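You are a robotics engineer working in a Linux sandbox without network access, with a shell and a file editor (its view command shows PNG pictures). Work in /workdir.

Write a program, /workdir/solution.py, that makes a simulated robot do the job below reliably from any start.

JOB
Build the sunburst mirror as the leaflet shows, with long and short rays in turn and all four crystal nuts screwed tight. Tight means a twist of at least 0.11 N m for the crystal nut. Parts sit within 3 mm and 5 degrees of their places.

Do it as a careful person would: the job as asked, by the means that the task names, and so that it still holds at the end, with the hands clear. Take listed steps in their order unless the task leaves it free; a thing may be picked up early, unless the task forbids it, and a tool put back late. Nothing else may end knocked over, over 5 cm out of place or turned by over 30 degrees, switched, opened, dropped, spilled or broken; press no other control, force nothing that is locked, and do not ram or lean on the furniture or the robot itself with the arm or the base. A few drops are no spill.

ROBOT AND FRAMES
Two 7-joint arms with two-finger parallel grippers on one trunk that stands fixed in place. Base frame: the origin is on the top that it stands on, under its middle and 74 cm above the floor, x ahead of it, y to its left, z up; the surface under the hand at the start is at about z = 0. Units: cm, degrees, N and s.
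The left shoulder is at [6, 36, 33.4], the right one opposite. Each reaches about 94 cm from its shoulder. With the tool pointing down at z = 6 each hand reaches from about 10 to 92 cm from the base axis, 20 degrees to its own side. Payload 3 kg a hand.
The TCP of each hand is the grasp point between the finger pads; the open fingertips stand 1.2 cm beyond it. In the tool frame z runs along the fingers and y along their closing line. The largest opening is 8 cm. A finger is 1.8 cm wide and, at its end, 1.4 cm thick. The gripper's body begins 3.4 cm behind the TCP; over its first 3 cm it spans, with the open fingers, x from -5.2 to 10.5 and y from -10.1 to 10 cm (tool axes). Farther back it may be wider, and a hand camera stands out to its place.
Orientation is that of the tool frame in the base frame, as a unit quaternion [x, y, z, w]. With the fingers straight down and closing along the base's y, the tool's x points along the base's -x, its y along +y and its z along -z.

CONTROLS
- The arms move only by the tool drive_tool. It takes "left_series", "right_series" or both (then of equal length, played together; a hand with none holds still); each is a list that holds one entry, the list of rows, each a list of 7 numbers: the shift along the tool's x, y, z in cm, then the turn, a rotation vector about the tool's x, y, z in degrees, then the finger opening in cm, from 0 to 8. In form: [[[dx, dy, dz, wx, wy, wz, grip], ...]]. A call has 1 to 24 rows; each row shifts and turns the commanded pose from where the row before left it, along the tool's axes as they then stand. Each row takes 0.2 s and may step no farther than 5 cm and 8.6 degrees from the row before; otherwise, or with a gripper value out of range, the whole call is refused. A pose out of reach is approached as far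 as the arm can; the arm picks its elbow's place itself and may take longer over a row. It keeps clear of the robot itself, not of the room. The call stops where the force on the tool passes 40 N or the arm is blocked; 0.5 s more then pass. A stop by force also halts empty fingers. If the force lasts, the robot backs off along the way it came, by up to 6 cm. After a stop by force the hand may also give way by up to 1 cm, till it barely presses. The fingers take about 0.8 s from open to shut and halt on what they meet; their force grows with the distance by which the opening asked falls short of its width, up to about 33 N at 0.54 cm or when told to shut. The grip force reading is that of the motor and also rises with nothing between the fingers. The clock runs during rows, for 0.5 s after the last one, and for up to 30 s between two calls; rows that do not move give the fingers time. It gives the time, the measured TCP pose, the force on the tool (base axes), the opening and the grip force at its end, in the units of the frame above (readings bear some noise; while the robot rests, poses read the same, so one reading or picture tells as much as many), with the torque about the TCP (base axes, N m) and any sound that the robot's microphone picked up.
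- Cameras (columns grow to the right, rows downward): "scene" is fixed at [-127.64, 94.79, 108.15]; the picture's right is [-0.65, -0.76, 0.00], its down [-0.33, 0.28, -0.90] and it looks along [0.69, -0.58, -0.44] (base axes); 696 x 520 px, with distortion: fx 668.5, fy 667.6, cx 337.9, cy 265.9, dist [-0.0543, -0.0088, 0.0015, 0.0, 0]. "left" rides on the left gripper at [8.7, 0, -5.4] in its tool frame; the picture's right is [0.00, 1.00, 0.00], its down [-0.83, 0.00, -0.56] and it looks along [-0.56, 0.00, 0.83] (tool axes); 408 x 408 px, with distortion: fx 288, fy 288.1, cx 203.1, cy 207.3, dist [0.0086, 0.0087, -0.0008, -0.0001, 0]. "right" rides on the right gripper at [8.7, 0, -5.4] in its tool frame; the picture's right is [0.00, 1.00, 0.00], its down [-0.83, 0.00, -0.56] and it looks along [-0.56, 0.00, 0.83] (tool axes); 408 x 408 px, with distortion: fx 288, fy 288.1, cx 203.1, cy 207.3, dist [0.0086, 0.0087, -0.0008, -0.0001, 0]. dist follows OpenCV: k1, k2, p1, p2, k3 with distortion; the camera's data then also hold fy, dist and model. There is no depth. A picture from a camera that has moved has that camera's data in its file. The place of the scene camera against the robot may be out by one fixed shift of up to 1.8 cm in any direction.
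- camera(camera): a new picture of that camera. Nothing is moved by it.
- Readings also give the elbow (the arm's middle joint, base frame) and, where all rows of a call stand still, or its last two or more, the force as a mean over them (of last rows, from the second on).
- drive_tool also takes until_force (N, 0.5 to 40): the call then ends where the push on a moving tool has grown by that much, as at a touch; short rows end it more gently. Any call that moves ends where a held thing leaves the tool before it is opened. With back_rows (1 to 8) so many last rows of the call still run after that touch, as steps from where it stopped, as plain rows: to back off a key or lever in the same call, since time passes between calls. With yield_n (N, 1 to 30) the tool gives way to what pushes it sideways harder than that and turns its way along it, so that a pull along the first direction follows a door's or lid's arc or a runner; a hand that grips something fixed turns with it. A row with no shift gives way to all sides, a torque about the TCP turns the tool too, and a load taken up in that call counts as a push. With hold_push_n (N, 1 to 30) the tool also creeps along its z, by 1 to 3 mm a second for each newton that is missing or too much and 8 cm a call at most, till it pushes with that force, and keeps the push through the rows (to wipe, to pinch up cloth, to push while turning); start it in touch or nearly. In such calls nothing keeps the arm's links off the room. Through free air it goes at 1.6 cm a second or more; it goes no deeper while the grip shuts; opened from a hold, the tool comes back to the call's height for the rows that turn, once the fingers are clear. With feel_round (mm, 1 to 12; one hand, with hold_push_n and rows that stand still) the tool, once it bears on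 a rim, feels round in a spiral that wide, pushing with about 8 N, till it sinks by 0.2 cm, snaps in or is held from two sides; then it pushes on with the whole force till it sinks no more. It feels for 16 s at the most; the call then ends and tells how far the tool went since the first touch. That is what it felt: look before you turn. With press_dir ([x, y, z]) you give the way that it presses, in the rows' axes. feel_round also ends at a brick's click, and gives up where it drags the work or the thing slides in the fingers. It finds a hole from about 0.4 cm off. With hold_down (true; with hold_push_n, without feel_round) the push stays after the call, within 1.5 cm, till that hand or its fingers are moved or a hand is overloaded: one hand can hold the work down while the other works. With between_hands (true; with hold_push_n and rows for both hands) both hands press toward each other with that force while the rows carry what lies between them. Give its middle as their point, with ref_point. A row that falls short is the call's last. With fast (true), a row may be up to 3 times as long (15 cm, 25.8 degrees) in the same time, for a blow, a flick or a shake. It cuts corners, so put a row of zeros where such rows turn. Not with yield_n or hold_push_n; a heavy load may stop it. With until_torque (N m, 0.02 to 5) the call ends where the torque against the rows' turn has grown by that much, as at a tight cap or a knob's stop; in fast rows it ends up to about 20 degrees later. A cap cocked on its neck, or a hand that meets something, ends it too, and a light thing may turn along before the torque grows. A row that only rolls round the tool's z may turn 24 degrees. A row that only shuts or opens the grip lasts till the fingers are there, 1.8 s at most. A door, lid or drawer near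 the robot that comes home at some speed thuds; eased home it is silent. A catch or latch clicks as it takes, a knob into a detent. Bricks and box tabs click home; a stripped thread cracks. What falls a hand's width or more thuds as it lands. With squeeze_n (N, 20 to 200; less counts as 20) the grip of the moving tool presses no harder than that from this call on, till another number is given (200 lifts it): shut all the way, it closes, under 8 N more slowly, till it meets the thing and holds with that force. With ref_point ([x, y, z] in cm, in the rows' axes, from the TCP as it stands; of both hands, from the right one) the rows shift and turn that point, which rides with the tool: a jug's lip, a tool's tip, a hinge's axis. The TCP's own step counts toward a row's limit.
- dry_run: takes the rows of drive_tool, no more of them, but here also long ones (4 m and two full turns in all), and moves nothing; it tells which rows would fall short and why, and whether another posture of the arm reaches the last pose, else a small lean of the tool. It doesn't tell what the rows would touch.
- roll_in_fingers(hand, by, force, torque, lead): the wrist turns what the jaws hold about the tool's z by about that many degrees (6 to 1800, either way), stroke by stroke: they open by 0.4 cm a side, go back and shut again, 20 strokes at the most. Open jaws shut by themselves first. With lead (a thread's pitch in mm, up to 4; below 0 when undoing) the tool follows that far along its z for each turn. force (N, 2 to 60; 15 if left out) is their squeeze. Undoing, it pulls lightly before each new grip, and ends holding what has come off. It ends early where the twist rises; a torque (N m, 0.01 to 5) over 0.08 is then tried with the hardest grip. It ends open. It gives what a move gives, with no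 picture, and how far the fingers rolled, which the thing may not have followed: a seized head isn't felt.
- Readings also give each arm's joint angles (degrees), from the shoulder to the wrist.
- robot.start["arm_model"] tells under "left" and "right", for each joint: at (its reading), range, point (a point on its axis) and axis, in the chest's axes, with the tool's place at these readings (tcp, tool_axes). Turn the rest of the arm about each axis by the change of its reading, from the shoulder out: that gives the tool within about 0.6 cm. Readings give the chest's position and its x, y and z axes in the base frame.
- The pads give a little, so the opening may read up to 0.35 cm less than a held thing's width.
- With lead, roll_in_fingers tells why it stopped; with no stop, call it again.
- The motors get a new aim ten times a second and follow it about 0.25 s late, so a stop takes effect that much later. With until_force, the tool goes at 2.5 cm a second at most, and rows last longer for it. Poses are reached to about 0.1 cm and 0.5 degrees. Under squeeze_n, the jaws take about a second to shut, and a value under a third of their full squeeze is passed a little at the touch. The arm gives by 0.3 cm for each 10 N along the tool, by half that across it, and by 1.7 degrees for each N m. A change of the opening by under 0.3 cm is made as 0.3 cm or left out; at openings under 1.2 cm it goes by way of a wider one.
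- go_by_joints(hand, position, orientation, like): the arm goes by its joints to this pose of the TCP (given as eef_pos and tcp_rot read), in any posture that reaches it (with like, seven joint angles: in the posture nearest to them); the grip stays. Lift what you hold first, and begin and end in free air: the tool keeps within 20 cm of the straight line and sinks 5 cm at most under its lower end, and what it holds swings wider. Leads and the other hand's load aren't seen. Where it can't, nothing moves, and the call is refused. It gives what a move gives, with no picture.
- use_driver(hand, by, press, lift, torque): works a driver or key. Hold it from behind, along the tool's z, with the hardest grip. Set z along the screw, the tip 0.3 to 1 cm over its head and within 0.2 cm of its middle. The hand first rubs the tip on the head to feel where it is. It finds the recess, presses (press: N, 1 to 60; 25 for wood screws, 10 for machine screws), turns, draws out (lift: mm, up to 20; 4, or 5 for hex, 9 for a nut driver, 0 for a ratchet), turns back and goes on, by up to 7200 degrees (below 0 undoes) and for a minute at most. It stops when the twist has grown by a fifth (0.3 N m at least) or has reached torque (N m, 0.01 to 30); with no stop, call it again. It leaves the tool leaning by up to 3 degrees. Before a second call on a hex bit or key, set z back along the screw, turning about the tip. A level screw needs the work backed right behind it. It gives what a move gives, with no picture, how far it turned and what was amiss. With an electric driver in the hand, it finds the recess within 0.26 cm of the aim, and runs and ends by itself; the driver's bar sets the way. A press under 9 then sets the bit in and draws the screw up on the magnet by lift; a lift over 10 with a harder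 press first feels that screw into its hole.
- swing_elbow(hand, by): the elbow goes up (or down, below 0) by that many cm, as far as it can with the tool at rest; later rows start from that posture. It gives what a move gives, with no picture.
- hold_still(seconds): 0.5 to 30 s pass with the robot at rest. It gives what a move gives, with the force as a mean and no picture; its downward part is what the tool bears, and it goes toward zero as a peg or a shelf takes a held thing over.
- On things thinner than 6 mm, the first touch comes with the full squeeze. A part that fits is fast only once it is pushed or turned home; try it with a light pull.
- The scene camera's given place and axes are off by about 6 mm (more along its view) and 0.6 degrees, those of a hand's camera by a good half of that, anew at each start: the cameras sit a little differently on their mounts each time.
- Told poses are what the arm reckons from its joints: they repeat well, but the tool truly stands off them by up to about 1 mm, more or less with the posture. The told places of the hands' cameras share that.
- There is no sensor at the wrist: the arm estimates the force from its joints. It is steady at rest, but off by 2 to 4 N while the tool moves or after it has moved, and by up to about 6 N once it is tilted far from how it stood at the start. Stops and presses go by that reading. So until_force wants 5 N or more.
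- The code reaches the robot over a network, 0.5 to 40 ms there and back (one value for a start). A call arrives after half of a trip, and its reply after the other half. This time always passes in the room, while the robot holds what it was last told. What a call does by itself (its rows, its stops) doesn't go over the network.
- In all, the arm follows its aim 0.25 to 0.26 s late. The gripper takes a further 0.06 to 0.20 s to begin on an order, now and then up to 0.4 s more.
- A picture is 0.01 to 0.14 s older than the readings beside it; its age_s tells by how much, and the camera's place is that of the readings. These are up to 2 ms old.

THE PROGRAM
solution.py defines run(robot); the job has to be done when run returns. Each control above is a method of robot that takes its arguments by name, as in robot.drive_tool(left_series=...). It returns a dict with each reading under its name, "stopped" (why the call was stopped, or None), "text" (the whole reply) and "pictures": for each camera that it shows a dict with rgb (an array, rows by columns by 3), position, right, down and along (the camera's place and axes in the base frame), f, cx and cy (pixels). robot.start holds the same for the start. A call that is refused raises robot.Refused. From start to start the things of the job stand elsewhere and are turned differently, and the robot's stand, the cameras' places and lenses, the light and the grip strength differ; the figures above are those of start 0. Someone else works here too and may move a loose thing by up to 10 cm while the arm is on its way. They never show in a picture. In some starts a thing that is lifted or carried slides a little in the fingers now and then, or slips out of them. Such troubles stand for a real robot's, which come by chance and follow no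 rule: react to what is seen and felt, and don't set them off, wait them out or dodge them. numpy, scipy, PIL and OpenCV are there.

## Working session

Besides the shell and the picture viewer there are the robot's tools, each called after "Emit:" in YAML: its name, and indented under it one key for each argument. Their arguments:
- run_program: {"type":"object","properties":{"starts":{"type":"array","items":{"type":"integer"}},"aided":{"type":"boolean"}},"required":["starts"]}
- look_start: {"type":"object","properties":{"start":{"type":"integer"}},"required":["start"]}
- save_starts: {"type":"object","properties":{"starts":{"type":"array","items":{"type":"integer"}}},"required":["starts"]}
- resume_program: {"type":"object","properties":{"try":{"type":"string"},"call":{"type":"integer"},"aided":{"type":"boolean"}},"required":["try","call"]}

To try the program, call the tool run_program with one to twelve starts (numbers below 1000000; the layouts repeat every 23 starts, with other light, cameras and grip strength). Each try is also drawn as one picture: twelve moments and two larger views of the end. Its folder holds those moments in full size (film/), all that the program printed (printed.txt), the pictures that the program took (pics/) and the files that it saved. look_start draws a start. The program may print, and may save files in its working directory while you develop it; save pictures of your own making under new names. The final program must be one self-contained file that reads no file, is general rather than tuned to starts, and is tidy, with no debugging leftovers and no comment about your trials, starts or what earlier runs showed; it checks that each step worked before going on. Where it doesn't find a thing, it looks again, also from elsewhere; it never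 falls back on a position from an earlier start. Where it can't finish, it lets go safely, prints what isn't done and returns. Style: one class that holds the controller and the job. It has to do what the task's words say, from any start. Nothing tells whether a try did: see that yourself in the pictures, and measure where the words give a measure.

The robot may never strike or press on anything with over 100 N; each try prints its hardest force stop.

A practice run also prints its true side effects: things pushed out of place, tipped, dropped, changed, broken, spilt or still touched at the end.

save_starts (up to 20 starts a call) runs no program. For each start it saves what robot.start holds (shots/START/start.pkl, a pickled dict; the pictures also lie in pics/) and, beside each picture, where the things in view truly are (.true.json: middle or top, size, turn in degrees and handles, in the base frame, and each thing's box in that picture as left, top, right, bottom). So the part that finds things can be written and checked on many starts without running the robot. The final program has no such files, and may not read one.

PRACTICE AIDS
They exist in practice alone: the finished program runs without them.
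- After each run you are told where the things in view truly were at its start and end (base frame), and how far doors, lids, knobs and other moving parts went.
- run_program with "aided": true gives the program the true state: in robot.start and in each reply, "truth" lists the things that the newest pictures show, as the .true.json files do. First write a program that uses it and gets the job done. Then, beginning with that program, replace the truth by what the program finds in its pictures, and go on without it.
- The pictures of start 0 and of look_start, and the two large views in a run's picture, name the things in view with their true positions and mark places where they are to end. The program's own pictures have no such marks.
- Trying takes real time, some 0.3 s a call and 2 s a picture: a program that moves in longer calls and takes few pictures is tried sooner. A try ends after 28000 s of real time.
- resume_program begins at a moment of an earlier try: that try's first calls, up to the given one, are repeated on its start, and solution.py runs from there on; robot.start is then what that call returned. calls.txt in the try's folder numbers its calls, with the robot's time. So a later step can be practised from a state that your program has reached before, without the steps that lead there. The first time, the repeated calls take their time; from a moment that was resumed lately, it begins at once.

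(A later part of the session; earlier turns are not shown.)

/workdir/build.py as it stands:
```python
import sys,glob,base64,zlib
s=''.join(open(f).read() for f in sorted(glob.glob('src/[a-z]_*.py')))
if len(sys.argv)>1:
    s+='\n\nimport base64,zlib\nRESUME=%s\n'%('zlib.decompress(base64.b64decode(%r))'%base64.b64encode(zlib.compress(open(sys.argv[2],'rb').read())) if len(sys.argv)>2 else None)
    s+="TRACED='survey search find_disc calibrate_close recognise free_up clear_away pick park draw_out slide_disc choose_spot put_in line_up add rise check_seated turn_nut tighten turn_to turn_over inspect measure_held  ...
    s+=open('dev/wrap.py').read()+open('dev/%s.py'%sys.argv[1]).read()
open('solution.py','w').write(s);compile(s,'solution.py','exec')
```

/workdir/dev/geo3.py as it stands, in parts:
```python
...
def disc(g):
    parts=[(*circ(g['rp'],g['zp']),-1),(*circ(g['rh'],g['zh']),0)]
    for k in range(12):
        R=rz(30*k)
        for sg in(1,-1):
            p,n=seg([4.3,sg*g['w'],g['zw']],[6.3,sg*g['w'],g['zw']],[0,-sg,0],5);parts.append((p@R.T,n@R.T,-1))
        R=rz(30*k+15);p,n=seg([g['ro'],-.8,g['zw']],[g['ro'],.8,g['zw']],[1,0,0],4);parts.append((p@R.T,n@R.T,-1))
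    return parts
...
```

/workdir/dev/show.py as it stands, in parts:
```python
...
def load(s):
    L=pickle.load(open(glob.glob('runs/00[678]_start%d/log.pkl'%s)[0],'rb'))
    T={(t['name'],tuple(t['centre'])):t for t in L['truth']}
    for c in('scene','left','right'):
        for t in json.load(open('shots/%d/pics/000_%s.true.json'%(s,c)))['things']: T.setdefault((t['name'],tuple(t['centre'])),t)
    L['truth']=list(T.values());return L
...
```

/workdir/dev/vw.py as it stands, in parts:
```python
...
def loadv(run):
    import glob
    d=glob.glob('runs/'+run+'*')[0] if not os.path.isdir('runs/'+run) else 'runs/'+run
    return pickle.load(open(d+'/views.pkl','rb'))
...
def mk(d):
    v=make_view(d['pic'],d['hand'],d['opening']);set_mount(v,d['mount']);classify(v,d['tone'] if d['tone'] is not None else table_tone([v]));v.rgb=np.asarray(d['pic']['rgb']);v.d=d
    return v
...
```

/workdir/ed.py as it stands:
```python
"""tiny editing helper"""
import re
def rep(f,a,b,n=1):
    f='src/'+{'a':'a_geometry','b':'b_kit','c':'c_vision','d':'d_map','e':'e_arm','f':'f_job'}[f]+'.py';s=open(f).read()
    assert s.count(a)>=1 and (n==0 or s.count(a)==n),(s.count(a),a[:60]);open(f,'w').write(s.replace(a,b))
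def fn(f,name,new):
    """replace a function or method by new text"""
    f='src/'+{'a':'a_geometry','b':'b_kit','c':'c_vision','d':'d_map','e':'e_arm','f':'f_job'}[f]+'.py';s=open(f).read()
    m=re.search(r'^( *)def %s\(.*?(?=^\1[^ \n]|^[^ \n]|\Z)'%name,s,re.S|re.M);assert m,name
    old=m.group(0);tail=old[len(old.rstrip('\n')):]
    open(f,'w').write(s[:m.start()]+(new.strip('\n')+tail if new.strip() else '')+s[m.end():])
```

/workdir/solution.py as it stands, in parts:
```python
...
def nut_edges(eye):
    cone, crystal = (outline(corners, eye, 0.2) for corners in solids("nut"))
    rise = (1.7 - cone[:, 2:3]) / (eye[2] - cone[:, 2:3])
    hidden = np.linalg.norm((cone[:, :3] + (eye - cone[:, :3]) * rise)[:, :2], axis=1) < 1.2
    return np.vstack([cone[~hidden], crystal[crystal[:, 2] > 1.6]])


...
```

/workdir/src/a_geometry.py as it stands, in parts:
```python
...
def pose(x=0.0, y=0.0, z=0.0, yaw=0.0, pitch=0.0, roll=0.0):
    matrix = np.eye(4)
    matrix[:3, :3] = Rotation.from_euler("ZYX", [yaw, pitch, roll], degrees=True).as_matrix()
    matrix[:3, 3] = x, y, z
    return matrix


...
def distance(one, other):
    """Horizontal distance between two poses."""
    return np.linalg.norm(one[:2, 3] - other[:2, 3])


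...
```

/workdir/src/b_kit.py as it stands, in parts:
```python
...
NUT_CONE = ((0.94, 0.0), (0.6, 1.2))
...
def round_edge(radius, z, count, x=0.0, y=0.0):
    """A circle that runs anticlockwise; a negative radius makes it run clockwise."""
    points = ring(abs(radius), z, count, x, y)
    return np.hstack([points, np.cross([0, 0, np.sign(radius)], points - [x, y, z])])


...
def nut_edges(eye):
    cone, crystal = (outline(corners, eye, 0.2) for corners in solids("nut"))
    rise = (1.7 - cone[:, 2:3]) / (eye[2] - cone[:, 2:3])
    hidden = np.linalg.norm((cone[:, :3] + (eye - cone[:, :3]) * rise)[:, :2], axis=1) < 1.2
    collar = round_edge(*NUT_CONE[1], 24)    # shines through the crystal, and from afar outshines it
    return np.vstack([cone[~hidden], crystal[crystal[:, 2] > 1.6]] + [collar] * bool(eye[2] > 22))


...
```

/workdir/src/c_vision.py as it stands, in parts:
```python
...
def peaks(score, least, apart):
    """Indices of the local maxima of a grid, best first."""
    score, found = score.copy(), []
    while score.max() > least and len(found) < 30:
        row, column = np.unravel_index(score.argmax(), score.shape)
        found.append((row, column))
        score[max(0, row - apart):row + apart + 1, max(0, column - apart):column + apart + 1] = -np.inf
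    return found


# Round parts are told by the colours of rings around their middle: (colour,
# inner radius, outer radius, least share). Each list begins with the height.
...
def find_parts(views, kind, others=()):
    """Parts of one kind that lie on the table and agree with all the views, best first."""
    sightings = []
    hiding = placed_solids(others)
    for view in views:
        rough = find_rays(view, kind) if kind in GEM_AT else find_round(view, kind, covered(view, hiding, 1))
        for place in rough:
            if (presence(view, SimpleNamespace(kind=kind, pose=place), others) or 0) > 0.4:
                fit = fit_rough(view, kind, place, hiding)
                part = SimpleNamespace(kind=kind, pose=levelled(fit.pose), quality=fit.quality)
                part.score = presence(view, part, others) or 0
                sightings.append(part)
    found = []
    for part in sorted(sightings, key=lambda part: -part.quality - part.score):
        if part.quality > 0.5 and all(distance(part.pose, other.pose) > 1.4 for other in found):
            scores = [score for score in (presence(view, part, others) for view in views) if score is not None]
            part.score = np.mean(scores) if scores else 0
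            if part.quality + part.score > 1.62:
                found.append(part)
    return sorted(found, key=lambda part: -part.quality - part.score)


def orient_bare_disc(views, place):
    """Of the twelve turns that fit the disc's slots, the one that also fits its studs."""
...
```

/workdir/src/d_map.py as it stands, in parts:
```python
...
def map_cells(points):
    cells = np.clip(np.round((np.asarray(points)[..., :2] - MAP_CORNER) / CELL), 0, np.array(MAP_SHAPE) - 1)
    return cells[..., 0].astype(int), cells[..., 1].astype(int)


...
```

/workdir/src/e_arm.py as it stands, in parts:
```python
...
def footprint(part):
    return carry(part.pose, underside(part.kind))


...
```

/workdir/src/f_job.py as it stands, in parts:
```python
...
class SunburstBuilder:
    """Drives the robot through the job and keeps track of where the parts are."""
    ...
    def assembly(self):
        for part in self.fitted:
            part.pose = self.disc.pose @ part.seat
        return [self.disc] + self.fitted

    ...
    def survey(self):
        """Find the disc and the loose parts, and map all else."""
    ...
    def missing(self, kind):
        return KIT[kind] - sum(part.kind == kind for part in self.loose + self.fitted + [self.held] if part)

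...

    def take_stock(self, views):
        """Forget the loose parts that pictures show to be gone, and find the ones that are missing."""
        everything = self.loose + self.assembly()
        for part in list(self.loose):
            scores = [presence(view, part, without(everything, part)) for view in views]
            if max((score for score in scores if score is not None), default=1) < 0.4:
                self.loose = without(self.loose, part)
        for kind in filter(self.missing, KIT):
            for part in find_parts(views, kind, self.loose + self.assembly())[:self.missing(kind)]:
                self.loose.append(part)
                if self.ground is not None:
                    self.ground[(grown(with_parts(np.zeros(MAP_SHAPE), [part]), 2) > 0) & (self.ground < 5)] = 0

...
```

```bash
cd /workdir && cat > /tmp/e.py <<'E'
import sys;sys.path.insert(0,'.')
from ed import *
rep('b','''    collar = round_edge(*NUT_CONE[1], 24)    # shines through the crystal, and from afar outshines it
    return np.vstack([cone[~hidden], crystal[crystal[:, 2] > 1.6]] + [collar] * bool(eye[2] > 22))''','''    return np.vstack([cone[~hidden], crystal[crystal[:, 2] > 1.6]])''')
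rep('c','''            if part.quality + part.score > 1.62:''','''            if part.score > 0.6:''')
rep('f','''            for part in find_parts(views, kind, self.loose + self.assembly())[:self.missing(kind)]:
''','''            found = sorted(find_parts(views, kind, self.loose + self.assembly()), key=self.doubt)
            for part in [part for part in found if self.doubt(part) < 0][:self.missing(kind)]:
''')
rep('f','''    def take_stock(''','''    def doubt(self, part):
        """Below 0 for a find that can be trusted. Look-alikes lie far from the kit at first, and are mapped later."""
        if self.ground is None:
            foreign = max(0, distance(part.pose, self.disc.pose) - 55) / 60
        else:
            foreign = 0.3 * (self.ground[map_cells(footprint(part).mean(0))] > 0)
        return foreign + (1.45 if part.kind == "nut" else 1.62) - part.quality - part.score

    def take_stock(''')
rep('c','''    return sorted(found, key=lambda part: -part.quality - part.score)


def orient_bare''','''    return found


def orient_bare''')
rep('c','''agree with all the views, best first."""''','''agree with all the views."""''')
E
python /tmp/e.py; python build.py m5; cat > /tmp/t.py <<'E'
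import sys
sys.path.insert(0,'.')
__name__='x'
exec(open('dev/vw.py').read())
for run in ('016_start31','016_start24','016_start27','016_start43'):
    V=loadv(run);vs=[d for d in V if 28<d['hand'][2,3]<38 and d['disc'] is None]
    j=SunburstBuilder(SimpleNamespace(start=pickle.load(open('shots/0/start.pkl','rb'))));views=[mk(d) for d in vs]
    j.sweep=lambda *a:list(views)
    j.survey();print(run,len(j.loose),[p.pose[:2,3].round() for p in j.loose if p.kind=='nut'])
E
python /tmp/t.py
```

```text
016_start31 18 [array([ 25., -80.]), array([ 18., -76.]), array([ 10., -67.]), array([ 18., -66.])]
016_start24 18 [array([ 27., -80.]), array([ 37., -72.]), array([ 19., -60.]), array([ 22., -67.])]
016_start27 18 [array([ 26., -73.]), array([ 22., -66.]), array([  7., -66.]), array([ 16., -69.])]
016_start43 18 [array([ 27., -20.]), array([22., -8.]), array([ 18., -12.]), array([17., -6.])]
```

```bash
cd /workdir && ls && wc -l src/*.py solution.py && cat build.py && cat dev/m5.py
```

```text
L.sh
build.py
dev
ed.py
ev.py
lay.py
lg.sh
mont.py
nuts.py
pics
runs
shots
sinks.py
solution.py
src
start0
v
    94 src/a_geometry.py
   139 src/b_kit.py
   404 src/c_vision.py
   101 src/d_map.py
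   116 src/e_arm.py
   902 src/f_job.py
  1840 solution.py
  3596 total
import sys,glob,base64,zlib
s=''.join(open(f).read() for f in sorted(glob.glob('src/[a-z]_*.py')))
if len(sys.argv)>1:
    s+='\n\nimport base64,zlib\nRESUME=%s\n'%('zlib.decompress(base64.b64decode(%r))'%base64.b64encode(zlib.compress(open(sys.argv[2],'rb').read())) if len(sys.argv)>2 else None)
    s+="TRACED='survey search find_disc calibrate_close recognise free_up clear_away pick park draw_out slide_disc choose_spot put_in line_up add rise check_seated turn_nut tighten turn_to turn_over inspect measure_held sink'.split()\n"
    s+=open('dev/wrap.py').read()+open('dev/%s.py'%sys.argv[1]).read()
open('solution.py','w').write(s);compile(s,'solution.py','exec')
def main(j):
    j.choose_arm();j.survey();j.calibrate_close();checkpoint(j,'survey');j.place_disc();j.calibrate_close();checkpoint(j,'placed')
    for kind,count in KIT.items():
        for _ in range(count): j.add(kind)
        checkpoint(j,kind.split()[0])
    j.tighten_nuts();j.rise()
```

```bash
cd /workdir && cat src/f_job.py | sed -n 1,480p
```

```text
# ------------------------------------------------------------------- the job

APPROACH_OPENING = {"long ray": 2.4, "short ray": 2.4, "mirror": 1.4, "bezel": 1.5, "nut": 3.4, "disc": 2.0}
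HELD_WIDTH = {"long ray": 1.32, "short ray": 1.32, "mirror": 0.35, "bezel": 0.4, "nut": 2.05, "disc": 0.45}
SURVEY = [(36, bearing, 31, 27) for bearing in (-80, -48, -16, 16, 48, 78)] + [
    (52, bearing, 34, 15) for bearing in (70, 42, 14, -14, -42, -68)]
WORK_ROOM, WORK_RADIUS = 18.5, (41.5, 58.0)
HOVER, CARRY = 6.0, 2.2
NO_GRASP = 200.0    # the cost of a part that can't be gripped
HUB_CLEARANCE = pose(x=0.12)    # a ray passes the hub's edge this far out
NUT_GRIP = 2.9    # height of the TCP above a nut's foot
LOOSE_TURNS = 5    # these leave a nut just above the bezel, which one tight nut alone would tip up
TWIST = 0.16    # N m; the nuts count as tight from 0.11


def grasps(kind):
    """Ways to hold a part, as (cost, the hand's pose in the part's frame)."""
    leans = [(pitch, 0) for pitch in (0, 12, 22, 32, -12)]
    if kind in GEM_AT:
        spots = [pose(x=3.05, z=1.5)]
        leans += [(pitch, roll) for pitch in (0, 12, 22, 32) for roll in (-7, 7, -13, 13)]
    elif kind == "nut":
        spots = [pose(z=NUT_GRIP, yaw=22.5 + angle) for angle in range(0, 360, 45)]
        leans += [(-21, 0), (-28, 0), (42, 0)]
    else:
        radius, z, angles = {"mirror": ((RIM_INNER + RIM_OUTER) / 2, 1.85, range(0, 360, 30)),
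                             "bezel": ((WALL_INNER + WALL_OUTER) / 2, 2.0, np.add(STUD_ANGLES, 45))}[kind]
        spots = [pose(yaw=angle) @ pose(radius, 0, z, side) for angle in angles for side in (90, -90)]
    options = []
    for spot, (pitch, roll) in itertools.product(spots, leans):
        lean = pose(pitch=pitch, roll=roll)
        sag = -1.2 - carry(lean, hand_points(APPROACH_OPENING[kind])[:18])[:, 2].min()
        options.append((abs(pitch) + 2.5 * abs(roll), raised(spot, sag) @ lean))
    return options


def seats(kind):
    """Where parts of a kind belong, as poses in the disc's frame."""
    if kind in GEM_AT:
        first = 0 if kind == "long ray" else 30
        return [pose(yaw=angle) @ pose(PIN_CIRCLE, 0, PLATE_TOP) for angle in range(first, 360, 60)]
    if kind == "mirror":
        return [pose(z=HUB_TOP, yaw=angle) for angle in range(0, 360, 15)]
    if kind == "bezel":
        return [pose(z=HUB_TOP + FLANGE_TOP, yaw=angle) for angle in range(0, 360, 90)]
    return [raised(stud_at(angle), HUB_TOP + FLANGE_TOP + BEZEL_FLOOR) for angle in STUD_ANGLES]


class SunburstBuilder:
    """Drives the robot through the job and keeps track of where the parts are."""

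    def __init__(self, robot):
        self.robot = robot
        self.reading = robot.start
        self.arms = {side: arm_model(robot.start, side) for side in ("left", "right")}
        self.side = "right"         # the working arm
        self.opening = 8.0          # what its fingers were last told
        self.mount = np.eye(4)      # its camera's true pose against the told one
        self.tone = None            # the table's colour in that camera
        self.ground = None          # heights of all that is no part of the kit
        self.disc = None
        self.spot = None            # where the disc is to stand for the work
        self.loose = []             # parts on the table
        self.fitted = []            # parts on the disc; .seat is their pose in its frame
        self.held = None            # the part in the hand; .grip is its pose in the hand's frame
        self.missed = []            # poses that the arm set out for in vain

    # -------------------------------------------------------------- moving

    @property
    def arm(self):
        return self.arms[self.side]

    @property
    def hand(self):
        tool = pose(*self.reading[self.side + "_eef_pos"])
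        tool[:3, :3] = Rotation.from_quat(self.reading[self.side + "_tcp_rot"]).as_matrix()
        return tool @ HAND_TO_TOOL

    @property
    def joints(self):
        return self.reading[self.side + "_joint angles"]

    @property
    def width(self):
        return self.reading[self.side + "_width"]

    @property
    def slipped(self):
        """Whether the fingers have closed on the place of the part that they held."""
        return self.held is not None and self.width < 0.4 * self.held.width

    def call(self, control, **arguments):
        self.reading = getattr(self.robot, control)(**arguments)

    def drive(self, path, stride=4.5, rests=1, **options):
        """Run along a path of close poses. False if the move was stopped or fell far short."""
        stops = [self.hand]
        for place, ahead in zip(path, path[1:] + [None]):
            if ahead is None or not is_near(stops[-1], ahead, stride, 8.4):
                stops.append(place)
        stops += stops[-1:] * rests
        for first in range(0, len(stops) - 1, 24):
            self.call("drive_tool", **self.series(stops[first:first + 25]), **options)
            if self.reading["stopped"] or self.slipped or not is_near(self.hand, stops[first:first + 25][-1], 2.5, 8):
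                return False
        return True

    def series(self, stops):
        """The rows that lead the working hand from pose to pose, as an argument of the controls."""
        tools = [place @ HAND_TO_TOOL for place in stops]
        return {self.side + "_series": [[[*map(float, offset(*step)), self.opening] for step in zip(tools, tools[1:])]]}

    def move(self, goal, stride=4.5, **options):
        return self.drive(straight(self.hand, goal, min(1.0, stride / 2)), stride, **options)

    def lower(self, goal, stride=0.4):
        """Move gently to a pose. False if something was touched on the way."""
        return self.move(goal, stride, until_force=7.0)

    def set_fingers(self, opening):
        self.opening = float(opening)
        self.drive([self.hand])

    def jump(self, goal):
        """Go by the joints to a pose well above the table, with the elbow upright. False if the robot refuses."""
        joints = solve_joints(self.arm, goal)
        try:
            self.call("go_by_joints", hand=self.side, position=goal[:3, 3].tolist(),
                      orientation=Rotation.from_matrix((goal @ HAND_TO_TOOL)[:3, :3]).as_quat().tolist(),
                      **({} if joints is None else {"like": joints.tolist()}))
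        except self.robot.Refused:
            return False
        return True

    def assembly(self):
        for part in self.fitted:
            part.pose = self.disc.pose @ part.seat
        return [self.disc] + self.fitted

    def obstacles(self, left_out=()):
        parts = without(self.loose + self.assembly(), *left_out)
        return np.maximum(grown(self.ground, 0.5), grown(with_parts(np.zeros(MAP_SHAPE), parts), 0.25))

    def is_free(self, path, heights, opening, cargo=()):
        """Whether the arm can take all poses of a path without its hand or cargo touching anything."""
        points = np.vstack([hand_points(opening), np.reshape(cargo, (-1, 3))])
        swept = np.array([np.vstack([carry(place, points), wrist_points(self.arm, place)]) for place in path])
        below = heights[map_cells(swept)]
        if ((swept[..., 2] < below + 0.3) & (below > 0)).any() or swept[..., 2].min() < -0.1:
            return False
        return all(solve_joints(self.arm, place) is not None or is_near(place, self.hand, 4, 15)
                   for place in path[::-2] + path[:1])

    def cargo(self):
        return carry(self.held.grip, underside(self.held.kind)) if self.held else ()

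    def reaches(self, path):
        """Whether the robot's own check of its joints and its body lets the arm follow a path."""
        stops = [self.hand] + path[::-(len(path) // 20 + 1)][::-1]
        return "short" not in self.robot.dry_run(**self.series(stops))["text"]

    def ways(self, goal):
        """Paths to a pose: the lowest and shortest first, then some by way of random stops."""
        start, end = polar(self.arm, self.hand), polar(self.arm, goal)
        wrist = -self.arm.sense * self.joints[6]
        start[3] = wrist + wrap(start[3] - wrist)
        hanging = -(self.cargo() @ self.hand[2, :3]).min() if self.held else 1.8
        bands = [(0, 99), (34, 99), (34, 44)] + [(radius, radius) for radius in (36, 44, 52, 60, 68)]
        for z, (near, far) in itertools.product((0, 4.2, 6.5, 9, 14, 22), bands):
            vias = [np.r_[np.clip(stop[0], near, far), stop[1], max(stop[2], z + hanging), stop[3:]]
                    for stop in (start, end)]
            lifts = [np.r_[stop[:2], via[2:]] for stop, via in zip((start, end), vias)] if z < 9 else vias
            yield swing(self.arm, [start, lifts[0], *vias, lifts[1], end]) or [goal]
        dice = np.random.default_rng(len(self.missed))
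        for top in np.linspace(8, 32, 250):
            lifts = [stop + [0, 0, dice.uniform(0, 5), 0, 0, 0] for stop in (start, end)]
            vias = [np.r_[dice.uniform(32, 60), stop[1] + dice.normal(0, 15), hanging + dice.uniform(4.2, top),
                          stop[3] * dice.uniform() + dice.normal(0, 40), stop[4:] * dice.uniform()]
                    for stop in (start, end)]
            yield swing(self.arm, [start, lifts[0], *vias, lifts[1], end])

    def route(self, goal, *onward):
        """A free way to a pose from which the arm can go on straight to further poses, or None."""
        heights, cargo = self.obstacles(), self.cargo()
        free = (path for path in self.ways(goal) if self.is_free(path[2:] or path, heights, self.width, cargo))
        if not self.is_free([goal], heights, self.width, cargo):
            return None
        return next((path for path in itertools.islice(free, 3) if self.reaches(path + through(goal, *onward))), None)

    def follow(self, path):
        """Drive along a route. If the arm can't get to its end, it backs off."""
        behind, goal = [self.hand] + path, path[-1]
        if self.drive(path) and (is_near(self.hand, goal, 0.4, 2) or self.move(goal)):
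            return True
        if not self.slipped:
            self.missed.append(goal)
            reached = np.argmin([np.linalg.norm(offset(self.hand, place) * [3, 3, 3, 1, 1, 1]) for place in behind])
            self.drive(behind[max(0, reached - 8):reached + 1][::-1])
        return False

    def approach(self, options, opening=None):
        """Go to the first goal that can be reached, and return its label; None if there is none.

        Each option is a label, a goal in free air and the poses that the hand is to take after it.
        """
        if opening is not None and opening != self.opening:
            self.set_fingers(opening)
        self.right_elbow()
        untried = (option for option in options if not any(is_near(option[1], goal, 1, 5) for goal in self.missed))
        for label, *poses in itertools.islice(untried, 10):
            path = None if self.slipped else self.route(*poses)
            if path is not None and self.follow(path):
                return label
        return None

    def rise(self):
        """Lift the empty hand high above the table and set the elbow upright. False if there is no way."""
        bearing = np.clip(polar(self.arm, self.hand)[1], -70, 70)
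        for part, radius in itertools.product((1, 0.5, 0), (45, 38)):
            path = self.route(from_polar(self.arm, radius, bearing * part, 33, 0, 20))
            if path is not None and self.follow(path) and (abs(self.joints[2]) < 45 or self.jump(self.hand)):
                return True
        return False

    def swing_round(self, radius, bearing, *rest):
        """From high above the table, go round the arm's base to a polar pose. False if the robot refuses."""
        start = polar(self.arm, self.hand)[1]
        return all(self.jump(from_polar(self.arm, radius, stop, *rest))
                   for stop in np.linspace(start, bearing, 2 + int(abs(bearing - start) / 90))[1:])

    def right_elbow(self):
        """Undo a sideways swing of the elbow."""
        _, lean, swung, *_ = self.joints
        joints = solve_joints(self.arm, self.hand)
        if abs(swung) > 75:
            if not self.held:
                self.rise()
        elif abs(swung) > 30 and abs(lean) > 15 and joints is not None and (
                abs(joints[6] - self.arm.limits[6].mean()) < np.ptp(self.arm.limits[6]) / 2 - 5):
            self.call("swing_elbow", hand=self.side, by=30.0)

    # -------------------------------------------------------------- looking

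    def look(self):
        view = make_view(self.robot.camera(camera=self.side)["pictures"][self.side], self.hand, self.width)
        set_mount(view, self.mount)
        classify(view, table_tone([view]) if self.tone is None else self.tone)
        return view

    def spot_disc(self, views):
        """The views that show the bare disc whole where it was last seen, each with the disc's pose."""
        fits = [(view, fit_rough(view, "disc", place, height_spread=1.0))
                for view in views for place in find_round(view, "disc")
                if (presence(view, SimpleNamespace(kind="disc", pose=place)) or 0) > 0.35]
        sightings = [(view, levelled(fit.pose)) for view, fit in fits if fit.quality > 0.65]
        return [(view, place) for view, place in sightings if distance(place, sightings[-1][1]) < 1.5]

    def choose_arm(self):
        """Find the disc from above. The arm nearest to it works, and the other is parked high up."""
        for self.side in self.arms:
            self.move(raised(self.hand, max(0, 32 - self.hand[2, 3])))
        for self.side in self.arms:
            self.jump(from_polar(self.arm, 34, 0, 45, 0, 25))
        for bearing, self.side in itertools.product((0, 25, 50), ("right", "left")):
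            if bearing:
                self.jump(from_polar(self.arm, 34, self.arm.sense * bearing, 45, 0, 25))
            sightings = self.spot_disc([self.look()])
            if bearing:
                self.jump(from_polar(self.arm, 34, 0, 45, 0, 25))
            if sightings:
                worker, self.side = sorted(self.arms, key=lambda side: distance(self.arms[side].base, sightings[0][1]))
                self.jump(from_polar(self.arm, 32, 0, 62, 0, 25))
                self.side = worker
                return
        raise RuntimeError("the backing disc was not found")

    def sweep(self, twist=0.0):
        """Pictures of the whole table from above."""
        views = []
        self.set_fingers(8)
        for radius, bearing, z, pitch in SURVEY:
            if self.swing_round(radius, self.arm.sense * bearing, z, twist * (abs(bearing) < 60), pitch):
                self.call("hold_still", seconds=0.5)
                views.append(self.look())
        self.swing_round(36, polar(self.arm, self.hand)[1], 31, 0, 27)
        return views

    def survey(self):
        """Find the disc and the loose parts, and map all else."""
        views = self.sweep()
        self.tone = table_tone(views)
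        for view in views:
            classify(view, self.tone)
        sightings = self.spot_disc(views)
        if not sightings:
            raise RuntimeError("the backing disc was not found")
        seen_in = [view for view, _ in sightings]
        fit = calibrate(seen_in, sightings[0][1], self.mount)
        self.mount = fit.mount
        for view in views:
            set_mount(view, self.mount)
        self.disc = SimpleNamespace(kind="disc", pose=orient_bare_disc(seen_in, levelled(fit.pose)))
        self.take_stock(views)
        if not self.all_known():
            views += self.sweep(40)
            self.take_stock(views)
        self.ground = with_robot(carve_heights(views, self.loose + self.assembly()),
                                 [arm.base for arm in self.arms.values()])

    def missing(self, kind):
        return KIT[kind] - sum(part.kind == kind for part in self.loose + self.fitted + [self.held] if part)

    def all_known(self):
        return not any(map(self.missing, KIT))

    def doubt(self, part):
        """Below 0 for a find that can be trusted. Look-alikes lie far from the kit at first, and are mapped later."""
        if self.ground is None:
            foreign = max(0, distance(part.pose, self.disc.pose) - 55) / 60
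        else:
            foreign = 0.3 * (self.ground[map_cells(footprint(part).mean(0))] > 0)
        return foreign + (1.45 if part.kind == "nut" else 1.62) - part.quality - part.score

    def take_stock(self, views):
        """Forget the loose parts that pictures show to be gone, and find the ones that are missing."""
        everything = self.loose + self.assembly()
        for part in list(self.loose):
            scores = [presence(view, part, without(everything, part)) for view in views]
            if max((score for score in scores if score is not None), default=1) < 0.4:
                self.loose = without(self.loose, part)
        for kind in filter(self.missing, KIT):
            found = sorted(find_parts(views, kind, self.loose + self.assembly()), key=self.doubt)
            for part in [part for part in found if self.doubt(part) < 0][:self.missing(kind)]:
                self.loose.append(part)
                if self.ground is not None:
                    self.ground[(grown(with_parts(np.zeros(MAP_SHAPE), [part]), 2) > 0) & (self.ground < 5)] = 0

    def look_down_on(self, place, height, turn=0.0):
        """A view of a spot from above, past the open fingers, or None if the hand can't get there."""
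        radius, bearing = polar(self.arm, place)[:2]
        heights = self.obstacles()
        goals = (from_polar(self.arm, radius + beyond, bearing, height, turn, pitch)
                 for beyond, pitch in itertools.product((5, -1, 11, -7, 17), (25, 10, 35)))
        if not self.approach((True, goal) for goal in goals if self.is_free([goal], heights, 8)):
            return None
        self.set_fingers(8)
        return self.look()

    def turn_to(self, place):
        """If a spot lies far round the arm's base, go there high up, which spares the elbow, and look around."""
        bearing = np.clip(polar(self.arm, place)[1], -78, 78)
        if (abs(bearing - polar(self.arm, self.hand)[1]) > 40 or abs(self.joints[2]) > 45) and self.rise():
            self.set_fingers(8)
            self.swing_round(36, bearing, 31, 0, 27)
            self.call("hold_still", seconds=0.5)
            self.take_stock([self.look()])

    def search(self, place):
        """Look around a spot, and then all over the table, for parts that are not where they were thought to be."""
        for height, turn in ((22, 0), (28, 40), (28, -40)):
            view = self.look_down_on(place, height, turn)
            if view is not None:
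                self.track_disc(view)
                self.take_stock([view])
                if self.all_known():
                    return
        for twist in (0, 40, -40):
            if not self.all_known() and self.rise():
                self.take_stock(self.sweep(twist))
        for kind in filter(self.missing, KIT):
            raise RuntimeError(f"a {kind} was not found")

    def track(self, view, part):
        """Measure a loose part that should be close to its known pose. False if it isn't there."""
        if part.kind in TURN_PERIOD or part.kind == "mirror":
            starts = find_round(view, part.kind)
        else:
            starts = find_rays(view, part.kind)
        starts = [pose(*start[:3, 3], yaw_of(start if part.kind in GEM_AT else part.pose))
                  for start in starts if distance(start, part.pose) < 1.5]
        fit = max((fit_rough(view, part.kind, start) for start in starts + [part.pose]), key=lambda fit: fit.quality)
        if fit.quality < 0.7:
            return False
        period = TURN_PERIOD.get(part.kind, 360)
        part.pose = pose(*fit.pose[:2, 3], 0, yaw_of(part.pose) + wrap(yaw_of(fit.pose) - yaw_of(part.pose), period))
        return True

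    def in_front(self, *kinds):
        """Bodies of the held part and of the fitted ones of some kinds."""
        if self.held:
            self.held.pose = self.hand @ self.held.grip
        return placed_solids([part for part in self.assembly() if part.kind in kinds] + [self.held] * bool(self.held))

    def track_disc(self, view):
        """Measure the disc where it should be. False if it isn't there or can't be seen."""
        studs = placed_solids([self.disc])[2:]
        riders = [("stud", [stud_at(angle) for angle in STUD_ANGLES], self.in_front("mirror", "nut"))]
        if any(part and part.kind == "mirror" for part in self.fitted + [self.held]):
            riders += [(kind, [part.seat for part in self.fitted if part.kind == kind],
                        self.in_front("mirror", "bezel", "nut") + studs) for kind in GEM_AT]
        fit = first_good(fit_edges([view], "disc", levelled(self.disc.pose) @ pose(*shift), (0.3, 0.3, 0.06, 0.1, 0.1, 1.0),
                                   (7, 4, 3, 2, 2), self.in_front(*KIT) + studs, riders)
                         for shift in [(0, 0), *ring(0.4, 0, 6)])
        if fit.quality < 0.6 or fit.count < 40:
            return False
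        self.disc.pose = fit.pose
        return True

    def find_disc(self):
        """Look for the disc around its last known place."""
        known = self.disc.pose
        for height, turn in ((22, 0), (30, 30), (30, -30), (38, 0)):
            view = self.look_down_on(known, height, turn)
            for place in find_round(view, "disc") if view else []:
                self.disc.pose = orient_disc(view, pose(*place[:2, 3], 0, yaw_of(known)), self.fitted)
                if self.track_disc(view):
                    return self.take_stock([view])
                self.disc.pose = known
        raise RuntimeError("the backing disc was lost from sight")

    def calibrate_close(self):
        """Calibrate the camera on the bare disc, from all sides that the arm can reach."""
        views, bearing = [], polar(self.arm, self.disc.pose)[1]
        for yaw, z in ((0, 18), (-70, 9), (0, 6), (70, 9), (150, 7)):
            side = pose(*self.disc.pose[:2, 3], 0, bearing + self.arm.sense * yaw)
            goals = [side @ pose(ahead + z * np.tan(np.radians(pitch)), 0, z, 0, pitch) for ahead in (0, 4, 8)
                     for pitch in ((28, 35) if z > 10 else (0, 12, 24))]
            heights = self.obstacles()
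            if self.approach(((True, goal) for goal in goals if self.is_free([goal], heights, 8)), 8):
                views.append(self.look())
        fit = calibrate(views, self.disc.pose, self.mount) if len(views) > 1 else None
        if fit is None or fit.quality < 0.85:
            return False
        self.mount, self.disc.pose = fit.mount, levelled(fit.pose)
        return True

    # -------------------------------------------------------------- handling

    def free_grasps(self, part, heights):
        """Ways to hold a part that nothing hinders, the handiest first, as (cost, the hand's pose in its frame)."""
        wrist = polar(self.arm, self.hand)[3]
        options = [(cost + 0.05 * abs(polar(self.arm, part.pose @ grasp)[3] - wrist / 3), grasp)
                   for cost, grasp in grasps(part.kind)]
        for cost, grasp in sorted(options, key=lambda option: option[0]):
            path = [part.pose @ grasp @ pose(z=height) for height in np.linspace(0, HOVER, 6)]
            if self.is_free(path, heights, APPROACH_OPENING[part.kind]):
                yield cost, grasp

    def grasp_cost(self, kind, place, heights):
        return next(self.free_grasps(SimpleNamespace(kind=kind, pose=place), heights), (NO_GRASP,))[0]

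    def recognise(self, part):
        """Measure the loose part below the hand. False if it has moved and has to be approached anew."""
        before, view = part.pose, self.look()
        if not self.track(view, part):
            self.relocate(part)
            return False
        return is_near(before, part.pose, 1.5, 25)

    def relocate(self, part):
        self.loose = without(self.loose, part)
        self.search(part.pose)

    def pick(self, part):
        """Take a loose part and lift it. False if it isn't in the hand."""
        self.turn_to(part.pose)
        if not any(part is other for other in self.loose):
            if not self.all_known():
                self.search(part.pose)
            return False
        options = ((grasp, part.pose @ grasp @ pose(z=HOVER), part.pose @ grasp)
                   for _, grasp in self.free_grasps(part, self.obstacles([part])))
        grasp = self.approach(options, APPROACH_OPENING[part.kind])
        if grasp is None and not self.free_up(part):
            raise RuntimeError(f"a {part.kind} lies where it can't be reached")
        if grasp is None or not self.recognise(part):
            return False
        goal = part.pose @ grasp
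```

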